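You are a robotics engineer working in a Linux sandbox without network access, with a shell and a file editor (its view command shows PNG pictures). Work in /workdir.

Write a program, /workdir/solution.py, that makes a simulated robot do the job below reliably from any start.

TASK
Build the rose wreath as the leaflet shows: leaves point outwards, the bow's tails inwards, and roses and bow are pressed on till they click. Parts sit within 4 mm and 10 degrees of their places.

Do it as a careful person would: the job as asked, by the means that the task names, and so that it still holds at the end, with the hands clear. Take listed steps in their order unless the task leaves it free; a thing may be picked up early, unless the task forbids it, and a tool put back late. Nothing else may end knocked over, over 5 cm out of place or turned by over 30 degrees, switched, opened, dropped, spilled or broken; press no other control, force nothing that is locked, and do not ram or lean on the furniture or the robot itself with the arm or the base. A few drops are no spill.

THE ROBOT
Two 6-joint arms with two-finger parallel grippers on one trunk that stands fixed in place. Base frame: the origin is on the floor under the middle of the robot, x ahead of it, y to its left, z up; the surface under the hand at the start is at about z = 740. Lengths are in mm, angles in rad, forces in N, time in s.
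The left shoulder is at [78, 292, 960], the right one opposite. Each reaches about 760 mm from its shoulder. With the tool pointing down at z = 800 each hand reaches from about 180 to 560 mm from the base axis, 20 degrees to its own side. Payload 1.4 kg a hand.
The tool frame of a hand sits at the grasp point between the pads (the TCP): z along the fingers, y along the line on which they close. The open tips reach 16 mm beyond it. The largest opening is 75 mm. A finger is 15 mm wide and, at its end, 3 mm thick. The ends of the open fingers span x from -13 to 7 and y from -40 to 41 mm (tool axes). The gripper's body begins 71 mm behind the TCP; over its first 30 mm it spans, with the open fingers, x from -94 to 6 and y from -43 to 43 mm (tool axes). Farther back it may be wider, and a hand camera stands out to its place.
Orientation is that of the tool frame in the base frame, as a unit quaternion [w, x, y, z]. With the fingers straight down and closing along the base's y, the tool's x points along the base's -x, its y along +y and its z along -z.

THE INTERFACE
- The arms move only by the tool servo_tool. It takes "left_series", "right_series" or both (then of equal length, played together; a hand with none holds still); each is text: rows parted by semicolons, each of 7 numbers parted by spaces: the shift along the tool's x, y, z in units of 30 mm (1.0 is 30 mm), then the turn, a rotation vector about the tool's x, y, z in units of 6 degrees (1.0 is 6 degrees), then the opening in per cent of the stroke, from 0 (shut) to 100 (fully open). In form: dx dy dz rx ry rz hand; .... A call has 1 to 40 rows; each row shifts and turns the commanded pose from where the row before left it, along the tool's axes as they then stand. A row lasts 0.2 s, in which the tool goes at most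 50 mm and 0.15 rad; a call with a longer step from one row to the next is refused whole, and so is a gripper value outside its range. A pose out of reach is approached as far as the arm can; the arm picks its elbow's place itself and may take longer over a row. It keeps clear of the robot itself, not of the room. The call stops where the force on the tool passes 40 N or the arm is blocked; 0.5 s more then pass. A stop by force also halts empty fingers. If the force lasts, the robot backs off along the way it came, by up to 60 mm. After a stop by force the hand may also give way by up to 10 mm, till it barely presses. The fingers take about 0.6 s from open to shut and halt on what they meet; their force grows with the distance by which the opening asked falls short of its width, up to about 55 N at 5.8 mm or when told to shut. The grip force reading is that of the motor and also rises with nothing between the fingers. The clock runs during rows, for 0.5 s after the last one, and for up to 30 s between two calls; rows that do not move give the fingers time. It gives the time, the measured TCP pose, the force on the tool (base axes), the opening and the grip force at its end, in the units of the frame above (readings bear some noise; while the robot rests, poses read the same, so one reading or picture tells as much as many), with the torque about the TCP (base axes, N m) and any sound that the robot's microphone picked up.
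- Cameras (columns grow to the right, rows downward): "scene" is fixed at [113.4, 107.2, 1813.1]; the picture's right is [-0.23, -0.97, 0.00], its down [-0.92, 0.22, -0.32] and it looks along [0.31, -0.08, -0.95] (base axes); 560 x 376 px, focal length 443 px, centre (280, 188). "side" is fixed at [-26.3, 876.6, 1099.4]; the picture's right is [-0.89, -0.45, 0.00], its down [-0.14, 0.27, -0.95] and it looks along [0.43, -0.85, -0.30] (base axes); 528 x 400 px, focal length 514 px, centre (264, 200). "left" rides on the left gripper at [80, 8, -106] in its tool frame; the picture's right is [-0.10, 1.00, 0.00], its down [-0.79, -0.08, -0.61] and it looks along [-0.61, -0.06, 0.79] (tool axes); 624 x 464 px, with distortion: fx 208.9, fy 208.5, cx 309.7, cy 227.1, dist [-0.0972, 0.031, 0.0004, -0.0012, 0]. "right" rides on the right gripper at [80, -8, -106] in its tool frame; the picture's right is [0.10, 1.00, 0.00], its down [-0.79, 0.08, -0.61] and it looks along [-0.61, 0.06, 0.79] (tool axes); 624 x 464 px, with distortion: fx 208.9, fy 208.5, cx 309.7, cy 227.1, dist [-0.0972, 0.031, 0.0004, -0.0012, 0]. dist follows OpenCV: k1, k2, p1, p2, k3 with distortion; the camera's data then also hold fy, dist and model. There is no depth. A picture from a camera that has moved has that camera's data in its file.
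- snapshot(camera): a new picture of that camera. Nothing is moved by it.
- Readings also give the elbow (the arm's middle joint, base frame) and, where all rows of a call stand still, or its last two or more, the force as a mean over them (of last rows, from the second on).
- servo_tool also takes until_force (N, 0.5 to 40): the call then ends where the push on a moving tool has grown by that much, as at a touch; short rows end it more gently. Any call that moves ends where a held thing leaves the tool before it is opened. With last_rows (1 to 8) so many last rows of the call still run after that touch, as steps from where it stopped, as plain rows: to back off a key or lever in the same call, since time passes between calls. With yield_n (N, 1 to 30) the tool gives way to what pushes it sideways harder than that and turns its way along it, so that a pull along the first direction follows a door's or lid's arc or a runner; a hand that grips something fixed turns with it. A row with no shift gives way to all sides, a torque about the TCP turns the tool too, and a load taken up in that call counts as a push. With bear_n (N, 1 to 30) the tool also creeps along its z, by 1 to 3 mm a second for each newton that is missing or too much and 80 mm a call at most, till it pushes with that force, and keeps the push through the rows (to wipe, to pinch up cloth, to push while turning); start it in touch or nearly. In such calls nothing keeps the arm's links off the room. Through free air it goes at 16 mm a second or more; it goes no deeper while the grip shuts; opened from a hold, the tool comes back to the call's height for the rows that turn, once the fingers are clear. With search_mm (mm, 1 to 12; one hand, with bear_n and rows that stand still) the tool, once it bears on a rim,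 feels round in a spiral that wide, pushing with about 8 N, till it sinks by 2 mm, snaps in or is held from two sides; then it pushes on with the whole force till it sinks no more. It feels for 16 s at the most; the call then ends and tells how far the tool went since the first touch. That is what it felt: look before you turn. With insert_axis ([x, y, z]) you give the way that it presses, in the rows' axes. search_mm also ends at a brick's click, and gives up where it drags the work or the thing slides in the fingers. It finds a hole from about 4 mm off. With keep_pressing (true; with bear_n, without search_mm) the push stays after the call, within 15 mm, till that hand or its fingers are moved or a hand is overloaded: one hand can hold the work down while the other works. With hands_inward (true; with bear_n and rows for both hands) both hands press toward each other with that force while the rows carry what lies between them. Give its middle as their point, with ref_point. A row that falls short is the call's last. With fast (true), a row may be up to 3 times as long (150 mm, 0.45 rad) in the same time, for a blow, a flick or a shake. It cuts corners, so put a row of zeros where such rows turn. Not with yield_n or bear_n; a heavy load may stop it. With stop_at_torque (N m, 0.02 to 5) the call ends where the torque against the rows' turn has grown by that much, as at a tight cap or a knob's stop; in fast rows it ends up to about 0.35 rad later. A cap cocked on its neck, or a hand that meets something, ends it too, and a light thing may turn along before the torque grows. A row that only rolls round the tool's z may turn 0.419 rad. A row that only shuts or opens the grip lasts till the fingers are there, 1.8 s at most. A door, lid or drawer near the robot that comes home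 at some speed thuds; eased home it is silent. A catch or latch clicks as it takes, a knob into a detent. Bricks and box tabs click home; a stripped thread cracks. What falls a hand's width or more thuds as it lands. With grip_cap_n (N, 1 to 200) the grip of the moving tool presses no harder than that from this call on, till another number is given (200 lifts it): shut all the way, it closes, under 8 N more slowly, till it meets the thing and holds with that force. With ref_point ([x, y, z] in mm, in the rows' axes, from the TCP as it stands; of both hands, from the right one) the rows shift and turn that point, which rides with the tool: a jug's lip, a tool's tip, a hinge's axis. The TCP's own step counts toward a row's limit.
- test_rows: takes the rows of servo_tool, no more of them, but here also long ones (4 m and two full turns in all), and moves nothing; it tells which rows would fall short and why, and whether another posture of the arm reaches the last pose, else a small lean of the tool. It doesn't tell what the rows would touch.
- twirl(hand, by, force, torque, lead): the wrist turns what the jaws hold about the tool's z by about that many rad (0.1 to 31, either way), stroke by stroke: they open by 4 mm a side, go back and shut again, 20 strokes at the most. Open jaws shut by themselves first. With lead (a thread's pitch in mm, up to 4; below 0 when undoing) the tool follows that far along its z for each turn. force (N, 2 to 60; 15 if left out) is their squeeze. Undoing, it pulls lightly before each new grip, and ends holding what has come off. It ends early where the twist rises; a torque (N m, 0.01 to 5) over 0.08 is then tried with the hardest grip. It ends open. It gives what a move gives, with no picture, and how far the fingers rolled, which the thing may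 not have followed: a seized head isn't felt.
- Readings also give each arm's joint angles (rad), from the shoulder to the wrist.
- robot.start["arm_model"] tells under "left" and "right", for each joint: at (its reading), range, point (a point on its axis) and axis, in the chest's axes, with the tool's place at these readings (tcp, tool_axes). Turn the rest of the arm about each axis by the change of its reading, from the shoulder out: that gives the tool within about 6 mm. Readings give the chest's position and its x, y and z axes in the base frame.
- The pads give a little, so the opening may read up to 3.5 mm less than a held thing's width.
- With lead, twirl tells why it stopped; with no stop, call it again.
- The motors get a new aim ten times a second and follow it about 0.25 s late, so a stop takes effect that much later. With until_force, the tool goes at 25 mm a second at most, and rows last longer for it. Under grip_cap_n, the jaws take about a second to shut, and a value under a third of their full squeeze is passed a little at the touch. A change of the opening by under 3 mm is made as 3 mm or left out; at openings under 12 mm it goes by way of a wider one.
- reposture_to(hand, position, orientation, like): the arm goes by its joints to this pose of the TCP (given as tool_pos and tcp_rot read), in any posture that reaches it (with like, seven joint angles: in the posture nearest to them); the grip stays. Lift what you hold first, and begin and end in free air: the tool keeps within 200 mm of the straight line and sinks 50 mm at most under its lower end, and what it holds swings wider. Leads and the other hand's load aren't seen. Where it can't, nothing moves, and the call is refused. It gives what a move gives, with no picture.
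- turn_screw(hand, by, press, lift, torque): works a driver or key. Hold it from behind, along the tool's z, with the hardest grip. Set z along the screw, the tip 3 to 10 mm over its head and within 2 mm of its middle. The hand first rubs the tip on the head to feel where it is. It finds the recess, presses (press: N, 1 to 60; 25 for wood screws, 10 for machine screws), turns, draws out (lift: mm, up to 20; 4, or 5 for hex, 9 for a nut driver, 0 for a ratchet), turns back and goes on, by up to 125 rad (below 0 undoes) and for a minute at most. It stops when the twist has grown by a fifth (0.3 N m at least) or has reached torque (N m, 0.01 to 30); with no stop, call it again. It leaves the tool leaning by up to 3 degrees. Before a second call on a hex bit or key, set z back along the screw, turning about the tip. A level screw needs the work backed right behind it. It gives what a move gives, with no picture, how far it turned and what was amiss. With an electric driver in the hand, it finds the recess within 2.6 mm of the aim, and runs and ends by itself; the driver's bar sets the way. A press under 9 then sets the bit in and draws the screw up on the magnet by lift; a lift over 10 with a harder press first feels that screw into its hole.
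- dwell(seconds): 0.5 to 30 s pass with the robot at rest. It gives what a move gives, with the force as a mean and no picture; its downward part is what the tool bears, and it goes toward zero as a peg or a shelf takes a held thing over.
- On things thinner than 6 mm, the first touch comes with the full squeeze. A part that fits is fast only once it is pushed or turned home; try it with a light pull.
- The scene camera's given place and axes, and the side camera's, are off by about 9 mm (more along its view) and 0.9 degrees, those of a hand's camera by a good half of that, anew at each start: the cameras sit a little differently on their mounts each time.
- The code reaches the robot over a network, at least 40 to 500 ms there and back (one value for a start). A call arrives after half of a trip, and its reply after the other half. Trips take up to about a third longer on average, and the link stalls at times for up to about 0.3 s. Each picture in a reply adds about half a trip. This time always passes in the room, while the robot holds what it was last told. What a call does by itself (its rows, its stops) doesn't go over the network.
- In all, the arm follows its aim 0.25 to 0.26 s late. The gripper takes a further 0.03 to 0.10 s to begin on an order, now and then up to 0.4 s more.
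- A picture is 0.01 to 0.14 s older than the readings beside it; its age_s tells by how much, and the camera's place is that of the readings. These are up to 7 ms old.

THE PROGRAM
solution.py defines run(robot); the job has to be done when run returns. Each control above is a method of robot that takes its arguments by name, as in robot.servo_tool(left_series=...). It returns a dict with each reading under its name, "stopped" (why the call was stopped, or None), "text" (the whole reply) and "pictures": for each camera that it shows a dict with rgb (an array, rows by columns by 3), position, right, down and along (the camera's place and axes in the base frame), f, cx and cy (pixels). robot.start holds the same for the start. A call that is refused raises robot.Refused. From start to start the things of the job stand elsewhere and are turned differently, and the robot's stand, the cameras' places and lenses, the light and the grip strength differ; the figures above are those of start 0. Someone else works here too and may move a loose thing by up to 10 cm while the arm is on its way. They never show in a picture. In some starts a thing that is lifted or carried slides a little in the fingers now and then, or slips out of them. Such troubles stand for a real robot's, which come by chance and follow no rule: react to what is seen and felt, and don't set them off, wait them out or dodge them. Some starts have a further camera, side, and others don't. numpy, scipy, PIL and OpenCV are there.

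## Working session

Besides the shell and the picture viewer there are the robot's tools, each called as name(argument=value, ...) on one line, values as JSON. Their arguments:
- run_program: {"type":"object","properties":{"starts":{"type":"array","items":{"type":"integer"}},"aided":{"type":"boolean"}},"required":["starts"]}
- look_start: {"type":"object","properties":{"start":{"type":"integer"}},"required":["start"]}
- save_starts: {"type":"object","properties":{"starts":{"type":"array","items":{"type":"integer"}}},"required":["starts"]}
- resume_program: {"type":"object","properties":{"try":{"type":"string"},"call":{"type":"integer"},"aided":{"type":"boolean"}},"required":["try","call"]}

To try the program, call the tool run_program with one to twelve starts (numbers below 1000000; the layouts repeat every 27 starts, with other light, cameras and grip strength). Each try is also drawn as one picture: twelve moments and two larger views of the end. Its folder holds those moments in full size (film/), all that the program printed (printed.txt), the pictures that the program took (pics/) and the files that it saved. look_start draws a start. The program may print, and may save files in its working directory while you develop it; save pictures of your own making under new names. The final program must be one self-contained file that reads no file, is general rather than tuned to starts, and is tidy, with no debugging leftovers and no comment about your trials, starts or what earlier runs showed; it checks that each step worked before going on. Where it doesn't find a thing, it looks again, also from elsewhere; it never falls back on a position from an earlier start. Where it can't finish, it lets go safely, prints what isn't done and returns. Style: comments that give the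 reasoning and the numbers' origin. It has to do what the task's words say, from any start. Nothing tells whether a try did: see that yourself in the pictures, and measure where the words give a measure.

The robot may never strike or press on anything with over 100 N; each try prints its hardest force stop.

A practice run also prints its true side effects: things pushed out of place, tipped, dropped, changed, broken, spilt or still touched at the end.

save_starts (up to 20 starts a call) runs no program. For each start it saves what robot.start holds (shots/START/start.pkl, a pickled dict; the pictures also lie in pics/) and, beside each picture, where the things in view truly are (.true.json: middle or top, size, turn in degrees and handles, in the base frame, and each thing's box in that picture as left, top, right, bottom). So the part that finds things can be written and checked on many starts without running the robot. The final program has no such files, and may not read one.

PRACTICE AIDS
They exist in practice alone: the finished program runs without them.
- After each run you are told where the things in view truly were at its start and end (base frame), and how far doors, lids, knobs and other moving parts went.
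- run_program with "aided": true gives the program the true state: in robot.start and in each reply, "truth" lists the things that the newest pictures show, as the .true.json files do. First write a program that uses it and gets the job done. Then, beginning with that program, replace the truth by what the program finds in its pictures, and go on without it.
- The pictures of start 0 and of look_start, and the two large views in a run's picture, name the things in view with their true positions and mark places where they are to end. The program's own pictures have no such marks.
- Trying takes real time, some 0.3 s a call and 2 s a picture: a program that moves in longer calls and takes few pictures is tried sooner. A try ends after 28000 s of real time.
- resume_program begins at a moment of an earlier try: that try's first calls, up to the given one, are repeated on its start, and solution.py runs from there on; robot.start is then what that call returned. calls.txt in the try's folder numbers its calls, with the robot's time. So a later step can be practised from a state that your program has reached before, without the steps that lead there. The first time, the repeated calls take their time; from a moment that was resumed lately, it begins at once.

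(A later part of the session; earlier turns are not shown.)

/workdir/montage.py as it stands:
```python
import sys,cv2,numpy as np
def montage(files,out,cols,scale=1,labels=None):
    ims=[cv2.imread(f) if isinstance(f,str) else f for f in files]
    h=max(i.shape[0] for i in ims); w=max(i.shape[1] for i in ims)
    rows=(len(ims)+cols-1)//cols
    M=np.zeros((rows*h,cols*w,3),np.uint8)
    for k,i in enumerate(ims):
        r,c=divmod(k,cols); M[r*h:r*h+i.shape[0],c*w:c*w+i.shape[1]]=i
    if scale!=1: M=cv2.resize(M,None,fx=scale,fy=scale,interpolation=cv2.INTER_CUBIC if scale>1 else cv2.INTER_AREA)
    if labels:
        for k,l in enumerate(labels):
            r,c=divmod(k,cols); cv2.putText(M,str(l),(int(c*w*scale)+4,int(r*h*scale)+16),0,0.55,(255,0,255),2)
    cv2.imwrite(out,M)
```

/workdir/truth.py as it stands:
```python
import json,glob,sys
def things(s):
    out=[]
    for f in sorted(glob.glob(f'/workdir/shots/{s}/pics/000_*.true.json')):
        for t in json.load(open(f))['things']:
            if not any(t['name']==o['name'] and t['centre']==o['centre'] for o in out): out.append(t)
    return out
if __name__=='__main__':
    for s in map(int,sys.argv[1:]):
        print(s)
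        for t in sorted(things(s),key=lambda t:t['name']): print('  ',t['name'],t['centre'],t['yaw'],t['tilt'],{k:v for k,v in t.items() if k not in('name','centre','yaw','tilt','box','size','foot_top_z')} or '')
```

run_program(starts=[0], aided=true)

```text
start 0: the program ran to its end; ended at 25 s after 25 calls; force stops 0; side effects: none; picture: runs/003_start0/film.png
truly, at the start (base frame, mm): looped wreath arc middle [584.0, 93.0, 751.0], turned -84.0 degrees; plain wreath arc middle [593.0, 306.0, 757.0], turned -77.0 degrees; plain wreath arc middle [460.0, 399.0, 765.0], turned -90.0 degrees; plain wreath arc middle [370.0, 463.0, 765.0], turned -108.0 degrees; leaf sprig middle [457.0, 239.0, 742.0], turned 67.0 degrees; leaf sprig middle [477.0, -160.0, 759.0], turned 0.0 degrees; leaf sprig middle [280.0, -104.0, 749.0], turned 7.0 degrees; leaf sprig middle [616.0, -58.0, 742.0], turned 74.0 degrees; leaf sprig middle [603.0, -300.0, 742.0], turned -58.0 degrees; wreath rose middle [343.0, 71.0, 756.0], turned -41.0 degrees; wreath rose middle [365.0, -329.0, 756.0], turned 51.0 degrees; wreath rose middle [402.0, -160.0, 770.0], turned -90.0 degrees; wreath rose middle [354.0, -253.0, 770.0], turned -13.0 degrees; wreath rose middle [266.0, -32.0, 756.0], turned 49.0 degrees; wreath rose middle [267.0, -286.0, 756.0], turned 55.0 degrees; satin bow middle [298.0, 231.0, 754.0], turned -148.0 degrees
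truly, at the end (base frame, mm): looped wreath arc middle [584.0, 93.0, 751.0], turned -84.0 degrees; plain wreath arc middle [593.0, 306.0, 757.0], turned -77.0 degrees; plain wreath arc middle [460.0, 399.0, 765.0], turned -90.0 degrees; plain wreath arc middle [370.0, 463.0, 765.0], turned -108.0 degrees; leaf sprig middle [457.0, 239.0, 742.0], turned 67.0 degrees; leaf sprig middle [477.0, -160.0, 759.0], turned 0.0 degrees; leaf sprig middle [280.0, -104.0, 749.0], turned 7.0 degrees; leaf sprig middle [616.0, -58.0, 742.0], turned 74.0 degrees; leaf sprig middle [603.0, -300.0, 742.0], turned -58.0 degrees; wreath rose middle [343.0, 71.0, 756.0], turned -41.0 degrees; wreath rose middle [365.0, -329.0, 756.0], turned 51.0 degrees; wreath rose middle [402.0, -160.0, 770.0], turned -90.0 degrees; wreath rose middle [354.0, -253.0, 770.0], turned -13.0 degrees; wreath rose middle [266.0, -32.0, 756.0], turned 49.0 degrees; wreath rose middle [267.0, -286.0, 756.0], turned 55.0 degrees; satin bow middle [298.0, 231.0, 754.0], turned -148.0 degrees

left_tcp_rot: [-0.001, -0.002, 1.0, -0.003]
left_ft_force: [-4.0, 1.6, -2.6]
left_ft_torque: [-0.01, 0.08, 0.02]
left_width: 75.2
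left_grip_force: 0.0
left_joint angles: [0.379, 0.538, 0.0, 1.258, 1.344, 1.566, 0.382]
left_elbow: [204.2, 243.1, 1186.9]
right_tool_pos: [288.6, -418.5, 955.6]
right_tcp_rot: [-0.011, 0.004, 1.0, -0.003]
right_ft_force: [0.3, -0.4, 0.0]
right_ft_torque: [0.03, -0.02, 0.04]
right_width: 75.2
right_grip_force: 0.0
right_joint angles: [-0.403, 0.117, 0.0, 1.803, 1.239, 1.583, -0.396]
right_elbow: [107.0, -319.9, 1222.0]
left joints allow a turn about the tool's z of: [2.443, -1.745]
chest position: [0.1, 0.1, 959.9]
chest axes: [[1.0, 0.0, -0.0001], [0.0, 1.0, 0.0], [0.0001, 0.0, 1.0]]
dict_keys(['stopped', 'text', 'clock', 'left_tool_pos', 'left_tcp_rot', 'left_ft_force', 'left_ft_torque', 'left_width', 'left_grip_force', 'left_joint angles', 'left_elbow', 'right_tool_pos', 'right_tcp_rot', 'right_ft_force', 'right_ft_torque', 'right_width', 'right_grip_force', 'right_joint angles', 'right_elbow', "left joints allow a turn about the tool's z of", 'chest position', 'chest axes', 'truth', 'pictures'])
taken dict_keys(['stopped', 'text', 'taken', 'truth', 'pictures'])
left [600, 100, 960] -> [-0.9  5.9 10.4] [-1.   1.3 -0.2] None [] 0.8 4.0 [0.4, 1.4, 1.8]
left [680, 100, 980] -> [ -5.   -7.5 -27. ] [ 1.7  3.3 -1. ] None [] 0.4 5.6 [-7.1, 1.9, -0.5]
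left [680, 160, 980] -> [11.3  5.2  3.7] [-0.1 -2.9  1.8] None [] 0.4 7.0 [6.1, -3.0, -0.3]
left [680, 30, 980] -> [-7.8 -1.6 26.7] [-0.8 -3.7 -2.3] None [] 0.5 8.6 [-6.8, 2.1, -0.6]
left [500, 200, 900] -> [10.  -8.1 -5.9] [ 0.5 -2.6  2.1] None [] 0.9 12.0 [-8.6, 1.6, -4.6]
left [500, 399, 810] -> [-22.5  -0.2  13.2] [0.2 3.8 1.1] None [] 0.7 13.8 [-3.4, 0.0, 0.5]
left [460, 239, 810] -> [ -7.    9.3 -18.1] [ 0.1  2.9 -3. ] None [] 0.5 15.6 [6.2, -1.6, -1.8]
left [320, 231, 810] -> [ 1.3 -2.9  0.7] [-0.2  0.5  0.3] None [] 0.5 17.1 [1.9, 0.3, -0.6]
left [360, 71, 810] -> [ 9.2 -3.1  8.5] [-2.1 -4.  -0.1] None [] 0.6 18.9 [-2.8, 2.5, -0.3]
left [590, 93, 810] -> [-77.7 -17.5   1.9] [-0.9 -4.4  1.7] None [] 0.5 20.6 [-3.9, 1.0, 0.4]
right [477, -160, 900] -> [ 3.7 -1.4  2.4] [ 0.5 -1.8  1. ] None [] 0.9 23.2 [-7.2, -4.3, -1.6]
right [490, -160, 820] -> [-10.   -1.7   8.9] [-0.3  1.5 -0.3] None [] 0.5 24.5 [0.9, -0.2, 0.8]
right hand would fall short: row 2 (row 2: joint 4 at its end (1 is at the shoulder); short by 264.0 mm and 0.0 rad; no clear posture reaches the last pose from here)
```

```bash
cd /workdir; ls -R runs/003_start0; head -8 runs/003_start0/printed.txt; cat runs/003_start0/calls.txt | cut -c1-200 | head -8; python3 -c "
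from montage import *
import glob
f=sorted(glob.glob('runs/003_start0/pics/*.png')); f=[x for x in f if '000_' not in x]; print(f)
montage([cv2.imread(x)[::-1,::-1] for x in f],'tmp/a.png',3,labels=[x[-14:] for x in f])"
```

```text
runs/003_start0:
calls.txt
film
film.png
pics
printed.txt
solution.py

runs/003_start0/film:
00_0s.png
01_0s.png
02_6s.png
03_6s.png
04_12s.png
05_12s.png
06_17s.png
07_17s.png
08_23s.png
09_23s.png
10_25s.png
11_25s.png

runs/003_start0/pics:
000_left.json
000_left.png
000_right.json
000_right.png
000_scene.json
000_scene.png
000_side.json
000_side.png
002_left.json
002_left.png
004_left.json
004_left.png
007_left.json
007_left.png
009_left.json
009_left.png
011_left.json
011_left.png
015_left.json
015_left.png
017_left.json
017_left.png
020_left.json
020_left.png
022_left.json
022_left.png
024_left.json
024_left.png
028_right.json
028_right.png
left [400, 150, 950] -> [-5.6 -2.   0.2] [-0.3  0.1  0.2] None [] 0.5 1.4 [-4.0, 1.6, -2.6]
clock: 1.4
left_tool_pos: [394.4, 148.0, 950.2]
left_tcp_rot: [-0.001, -0.002, 1.0, -0.003]
left_ft_force: [-4.0, 1.6, -2.6]
left_ft_torque: [-0.01, 0.08, 0.02]
left_width: 75.2
left_grip_force: 0.0
1 1.4 s servo_tool
2 1.5 s snapshot
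3 4.0 s servo_tool
4 4.1 s snapshot
5 5.6 s servo_tool
6 5.7 s snapshot
7 7.0 s servo_tool
8 7.1 s snapshot
['runs/003_start0/pics/002_left.png', 'runs/003_start0/pics/004_left.png', 'runs/003_start0/pics/007_left.png', 'runs/003_start0/pics/009_left.png', 'runs/003_start0/pics/011_left.png', 'runs/003_start0/pics/015_left.png', 'runs/003_start0/pics/017_left.png', 'runs/003_start0/pics/020_left.png', 'runs/003_start0/pics/022_left.png', 'runs/003_start0/pics/024_left.png', 'runs/003_start0/pics/028_right.png']
```

View /workdir/tmp/a.png

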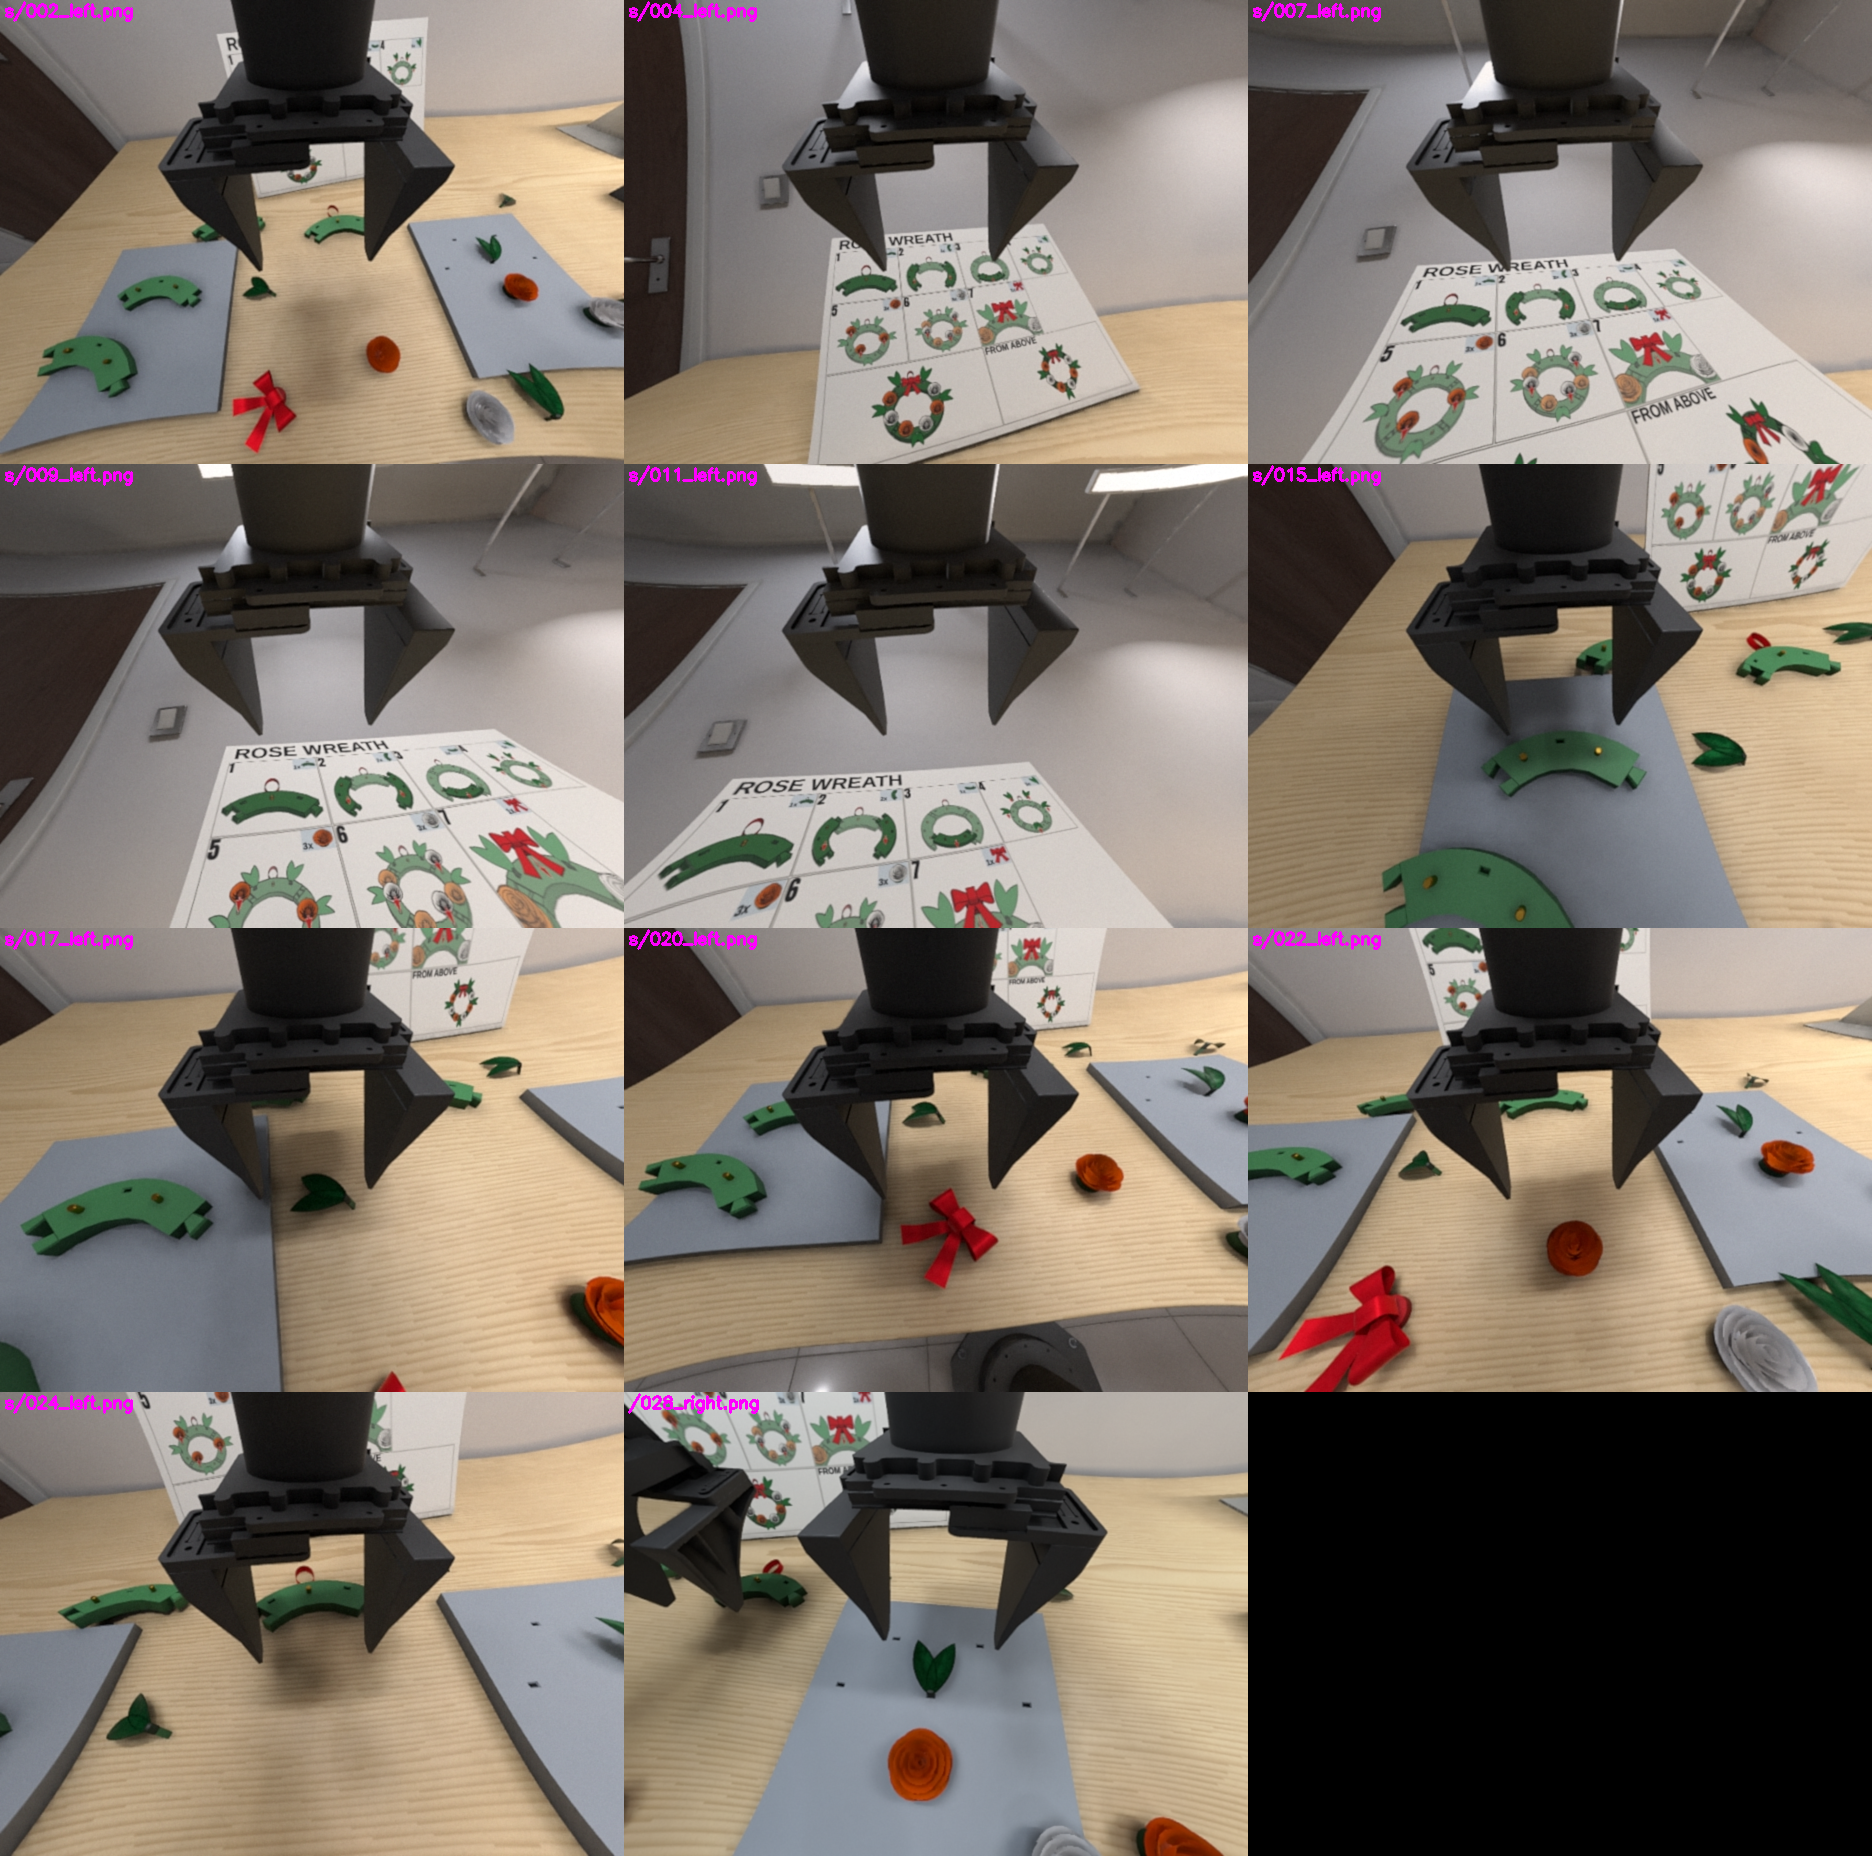

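```bash
cd /workdir; cat > rect.py <<'E'
import cv2,json,numpy as np
def virt(f,yaw,pitch,F,W,H,roll=0):
    "virtual pinhole view; picture turned upright"
    from scipy.spatial.transform import Rotation as Rot
    j=json.load(open(f[:-4]+'.json')); im=cv2.imread(f)
    K=np.array([[j['f'],0,j['cx']],[0,j['fy'],j['cy']],[0,0,1]])
    R=Rot.from_euler('z',180,degrees=True).as_matrix()@Rot.from_euler('xyz',[-pitch,yaw,roll],degrees=True).as_matrix()
    m1,m2=cv2.initUndistortRectifyMap(K,np.array(j['dist']),R.T,np.array([[F,0,W/2],[0,F,H/2],[0,0,1]]),(W,H),cv2.CV_32FC1)
    return cv2.remap(im,m1,m2,cv2.INTER_CUBIC)
E
python3 -c "
from rect import *
from montage import *
p='runs/003_start0/pics/'
montage([virt(p+'004_left.png',5,32,1100,1500,1100)],'tmp/a.png',1)
montage([virt(p+'007_left.png',5,35,750,1500,900)],'tmp/b.png',1)
"
```

```text
(no output)
```

View /workdir/tmp/a.png

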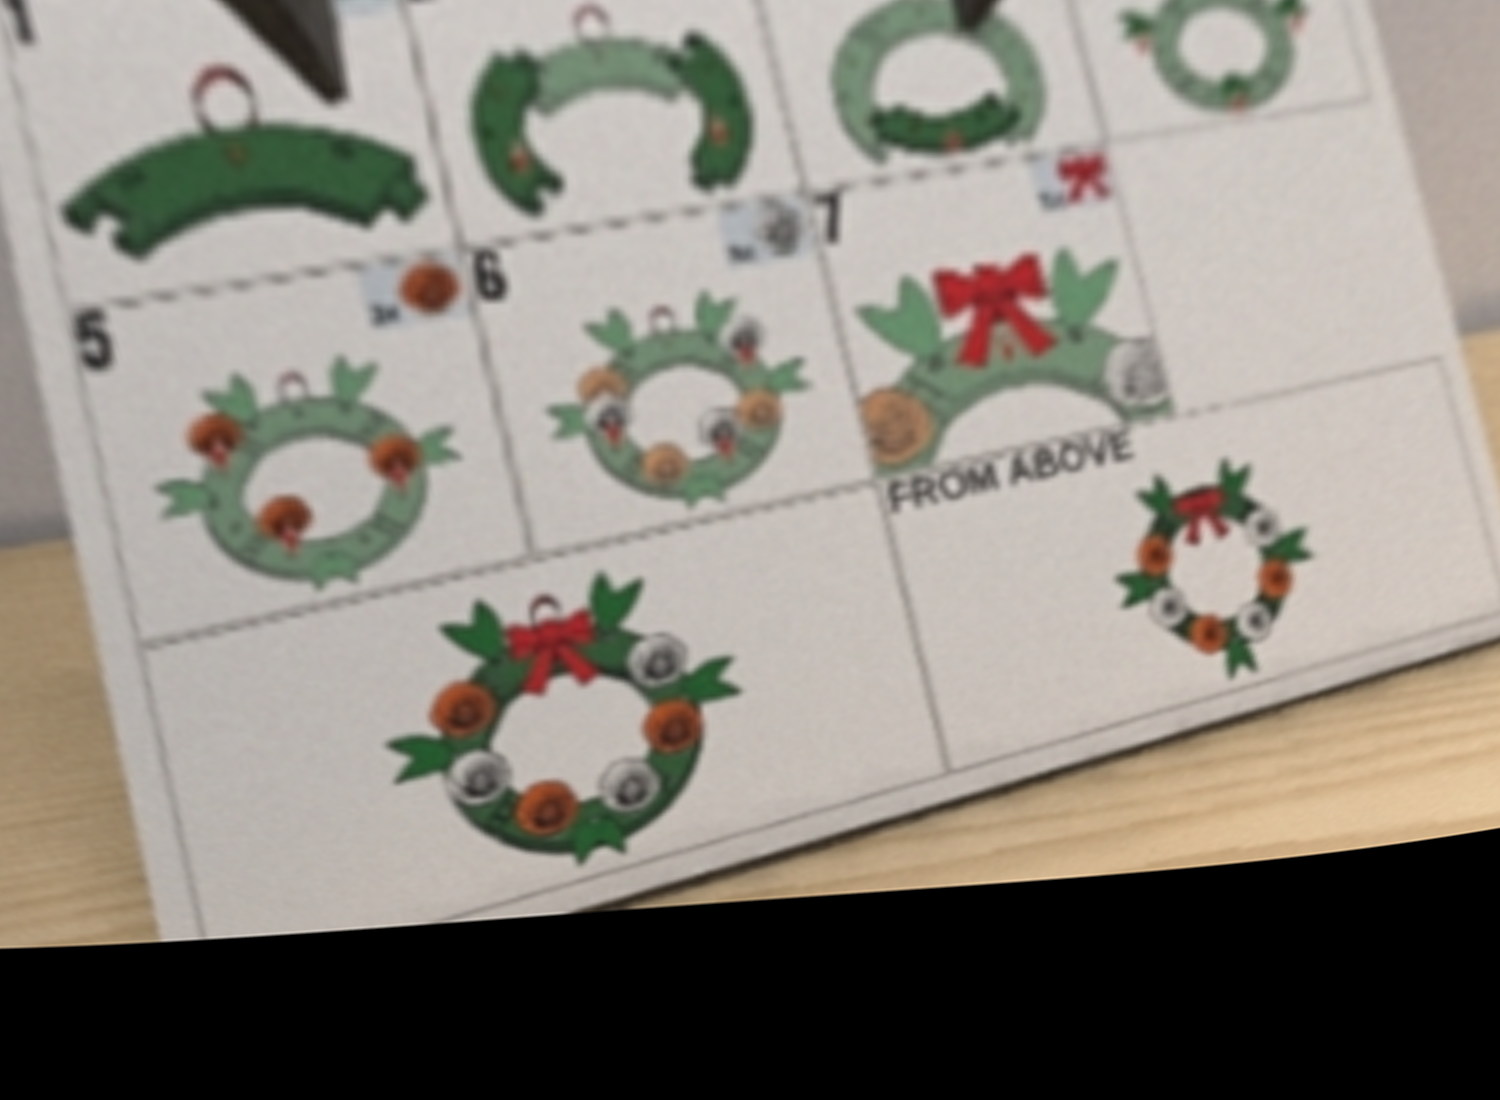

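View /workdir/tmp/b.png

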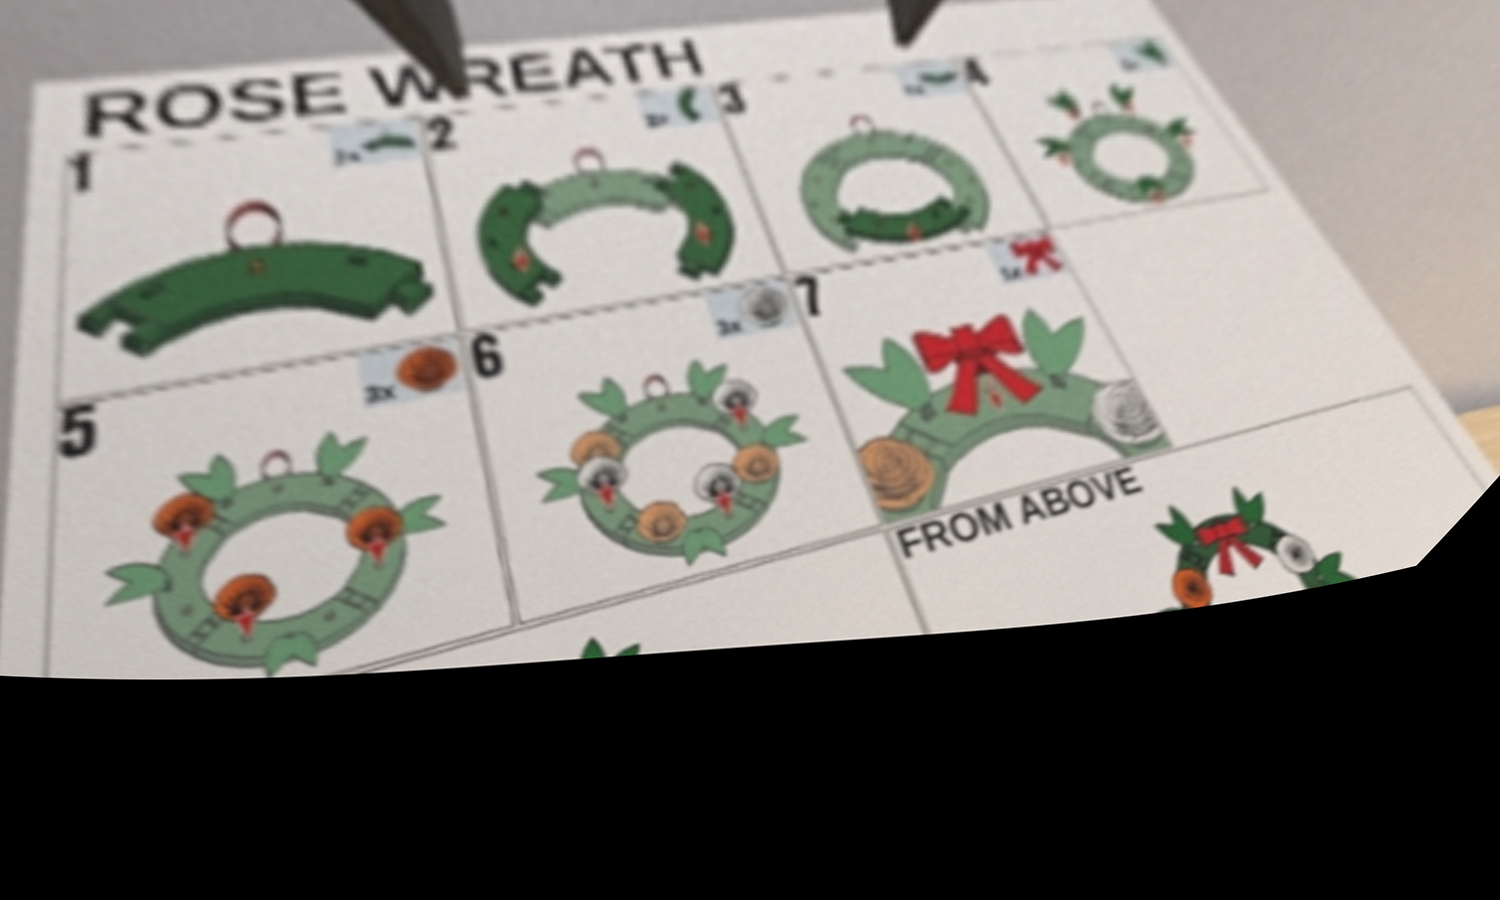

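```bash
cd /workdir
cat > solution.py <<'E'
import numpy as np, time, pickle
from scipy.spatial.transform import Rotation as Rot
def qR(q): return Rot.from_quat([q[1],q[2],q[3],q[0]]).as_matrix()
def down(yaw=0,pitch=0):
    return Rot.from_euler('z',yaw,degrees=True).as_matrix()@Rot.from_euler('y',-pitch,degrees=True).as_matrix()@np.diag([-1.,1,-1])
def rows(p0,R0,p1,R1,g,step=40,ang=0.12):
    rv=Rot.from_matrix(R0.T@R1).as_rotvec()
    n=int(max(1,np.ceil(np.linalg.norm(p1-p0)/step),np.ceil(np.linalg.norm(rv)/ang)))
    out=[];R=R0
    for i in range(n):
        d=R.T@(p1-p0)/n
        out.append(list(d/30)+list(np.degrees(rv/n)/6)+[g]); R=R@Rot.from_rotvec(rv/n).as_matrix()
    return out
def txt(r): return '; '.join(' '.join('%.5f'%v for v in x) for x in r)
def run(robot):
    last=robot.start
    cmd={h:(np.array(last[h+'_tool_pos']),qR(last[h+'_tcp_rot'])) for h in('left','right')}
    log=[]
    def go(h,p,R,g=100,hold=0,**k):
        nonlocal last
        p=np.array(p,float)
        r=rows(*cmd[h],p,R,g,**k)+[[0]*6+[g]]*hold
        cmd[h]=(p,R)
        last=robot.servo_tool(**{h+'_series':txt(r)})
        e=np.degrees(Rot.from_matrix(qR(last[h+'_tcp_rot'])@R.T).as_rotvec())
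        print(h,p,'->',np.round(np.array(last[h+'_tool_pos'])-p,1),e.round(1),last['stopped'],last['clock'],last[h+'_ft_force'])
        log.append((h,p,R,{k:v for k,v in last.items() if k not in('pictures','truth')}))
    h='left'
    go(h,[400,100,950],down(0,0))
    go(h,[400,100,950],down(0,0),hold=5)
    go(h,[400,100,830],down(0,0))
    go(h,[400,100,830],down(0,0),hold=5)
    for ax in range(3):
        p=np.array([400,100,830.])
        for s in [1]*6+[-1]*10+[1]*4:
            p[ax]+=2*s
            go(h,p,down(0,0))
    rng=np.random.default_rng(0)
    for i in range(25):
        go(h,[rng.uniform(300,450),rng.uniform(0,300),rng.uniform(820,900)],down(rng.uniform(-60,60),rng.uniform(0,20)))
    pickle.dump((robot.start['arm_model'],log),open('exp1.pkl','wb'))
E
```

```text
(no output)
```

run_program(starts=[0])

```text
start 0: the program ran to its end; ended at 108 s after 89 calls; force stops 0; side effects: none; picture: runs/004_start0/film.png
truly, at the start (base frame, mm): looped wreath arc middle [584.0, 93.0, 751.0], turned -84.0 degrees; plain wreath arc middle [593.0, 306.0, 757.0], turned -77.0 degrees; plain wreath arc middle [460.0, 399.0, 765.0], turned -90.0 degrees; plain wreath arc middle [370.0, 463.0, 765.0], turned -108.0 degrees; leaf sprig middle [457.0, 239.0, 742.0], turned 67.0 degrees; leaf sprig middle [477.0, -160.0, 759.0], turned 0.0 degrees; leaf sprig middle [280.0, -104.0, 749.0], turned 7.0 degrees; leaf sprig middle [616.0, -58.0, 742.0], turned 74.0 degrees; leaf sprig middle [603.0, -300.0, 742.0], turned -58.0 degrees; wreath rose middle [343.0, 71.0, 756.0], turned -41.0 degrees; wreath rose middle [365.0, -329.0, 756.0], turned 51.0 degrees; wreath rose middle [402.0, -160.0, 770.0], turned -90.0 degrees;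 wreath rose middle [354.0, -253.0, 770.0], turned -13.0 degrees; wreath rose middle [266.0, -32.0, 756.0], turned 49.0 degrees; wreath rose middle [267.0, -286.0, 756.0], turned 55.0 degrees; satin bow middle [298.0, 231.0, 754.0], turned -148.0 degrees
truly, at the end (base frame, mm): looped wreath arc middle [584.0, 93.0, 751.0], turned -84.0 degrees; plain wreath arc middle [593.0, 306.0, 757.0], turned -77.0 degrees; plain wreath arc middle [460.0, 399.0, 765.0], turned -90.0 degrees; plain wreath arc middle [370.0, 463.0, 765.0], turned -108.0 degrees; leaf sprig middle [457.0, 239.0, 742.0], turned 67.0 degrees; leaf sprig middle [477.0, -160.0, 759.0], turned 0.0 degrees; leaf sprig middle [280.0, -104.0, 749.0], turned 7.0 degrees; leaf sprig middle [616.0, -58.0, 742.0], turned 74.0 degrees; leaf sprig middle [603.0, -300.0, 742.0], turned -58.0 degrees; wreath rose middle [343.0, 71.0, 756.0], turned -41.0 degrees; wreath rose middle [365.0, -329.0, 756.0], turned 51.0 degrees; wreath rose middle [402.0, -160.0, 770.0], turned -90.0 degrees; wreath rose middle [354.0, -253.0, 770.0], turned -13.0 degrees; wreath rose middle [266.0, -32.0, 756.0], turned 49.0 degrees; wreath rose middle [267.0, -286.0, 756.0], turned 55.0 degrees; satin bow middle [298.0, 231.0, 754.0], turned -148.0 degrees
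2342e+02] -> [5.4 0.4 6.5] [-1.  -1.9  2.4] None 62.8 [-5.6, 4.5, -1.5]
left [326.34834309 258.9536767  863.31689762] -> [-2.8 -4.1 -3.3] [-0.1  1.7  0.2] None 64.8 [3.0, 0.1, -0.2]
left [304.24795067  37.28498295 873.64995318] -> [-0.2  0.   3.3] [-1.4 -0.3 -2.3] None 66.9 [-3.0, 4.4, -1.3]
left [357.55163314 299.16298074 898.4668271 ] -> [-6.2 -2.5 -8.1] [0.4 1.8 2. ] None 68.9 [-0.7, -0.1, -2.4]
left [403.26700959 116.67642719 830.8077204 ] -> [-3.3  1.8  2.2] [-0.8 -0.3 -2.1] None 70.5 [-4.0, 1.5, -0.3]
left [346.53628133 145.75060765 891.15902675] -> [ 6.2 -3.8 -4.6] [ 0.2 -1.  -2.8] None 72.0 [2.7, -2.3, 0.6]
left [385.72947461  96.56081732 867.54400242] -> [-2.1  4.5  3.8] [ 0.2 -0.1  2.8] None 74.8 [-4.5, 1.8, -0.6]
left [433.5411528   68.14727806 869.85497157] -> [-5.9  8.   3.5] [0.7 0.4 2.8] None 76.4 [-4.4, 3.7, -1.0]
left [418.06474612  71.8108329  890.11873846] -> [ 6.5 -4.5  5.4] [-2.9 -2.4  1. ] None 77.4 [-6.0, 3.9, -0.6]
left [322.54192003 135.10180999 883.70594162] -> [-3.4 -1.2 -4.3] [ 0.3  2.  -2.7] None 78.8 [3.4, -3.2, 0.0]
left [360.68277597  59.55391335 827.26024365] -> [-6.1  7.2  3.1] [-0.   1.1 -2.3] None 80.8 [-3.9, 3.5, 0.4]
left [400.79923169  59.85463319 895.36904884] -> [ 0.9 -2.6  5.4] [-0.4 -1.5  0.8] None 82.5 [-5.5, 2.3, -0.8]
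left [394.36622273 278.14636592 855.23017238] -> [-4.7 -3.5 -6.1] [-0.4  2.  -2.2] None 85.3 [4.3, 0.2, -1.3]
left [363.78429373 186.0640356  899.60772042] -> [ -4.    1.7 -11.7] [-0.3  1.1 -1.7] None 86.5 [0.7, -0.3, -2.0]
left [413.6593268  149.22680865 862.34497282] -> [-4.9  6.4  2.9] [0.4 0.1 2.7] None 87.7 [-4.4, 2.7, 0.1]
left [410.17253577 213.3428634  894.56477493] -> [ 3.4 -2.8 -5.4] [0.5 0.4 2.3] None 90.7 [5.0, -2.4, -0.6]
left [439.11358929 290.37785698 821.1765044 ] -> [-0.8 -5.7  8. ] [-0.4 -0.4 -2.2] None 94.2 [-1.2, 0.6, 1.3]
left [443.58152694  44.62920367 897.81030511] -> [ 6.7 -1.4  8.2] [-2.  -2.1 -1.6] None 96.3 [-5.0, 4.3, -1.2]
left [371.99818857  69.71187589 884.1504463 ] -> [-3.9  4.7 -0.9] [ 2.3  1.2 -1.3] None 97.4 [4.7, -4.3, 0.5]
left [380.84016114 132.82584869 894.48138528] -> [-1.4 -1.3 -4.6] [0.9 1.3 2.4] None 101.2 [4.4, -3.5, -0.4]
left [392.15598704   8.50960953 877.53758183] -> [-0.7 -0.1  3.5] [-1.4 -0.8 -1. ] None 102.6 [-4.2, 3.9, -0.9]
left [376.91380849 278.73126624 825.28659974] -> [ 2.9 -2.4 -0.6] [-0.5 -0.2 -2. ] None 106.2 [4.4, -0.6, -0.6]
left [351.64649682 129.08961958 897.28496646] -> [-1.1 -2.3 -9.2] [-0.7  0.8  1.3] None 107.9 [-1.4, -0.5, -1.8]
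```

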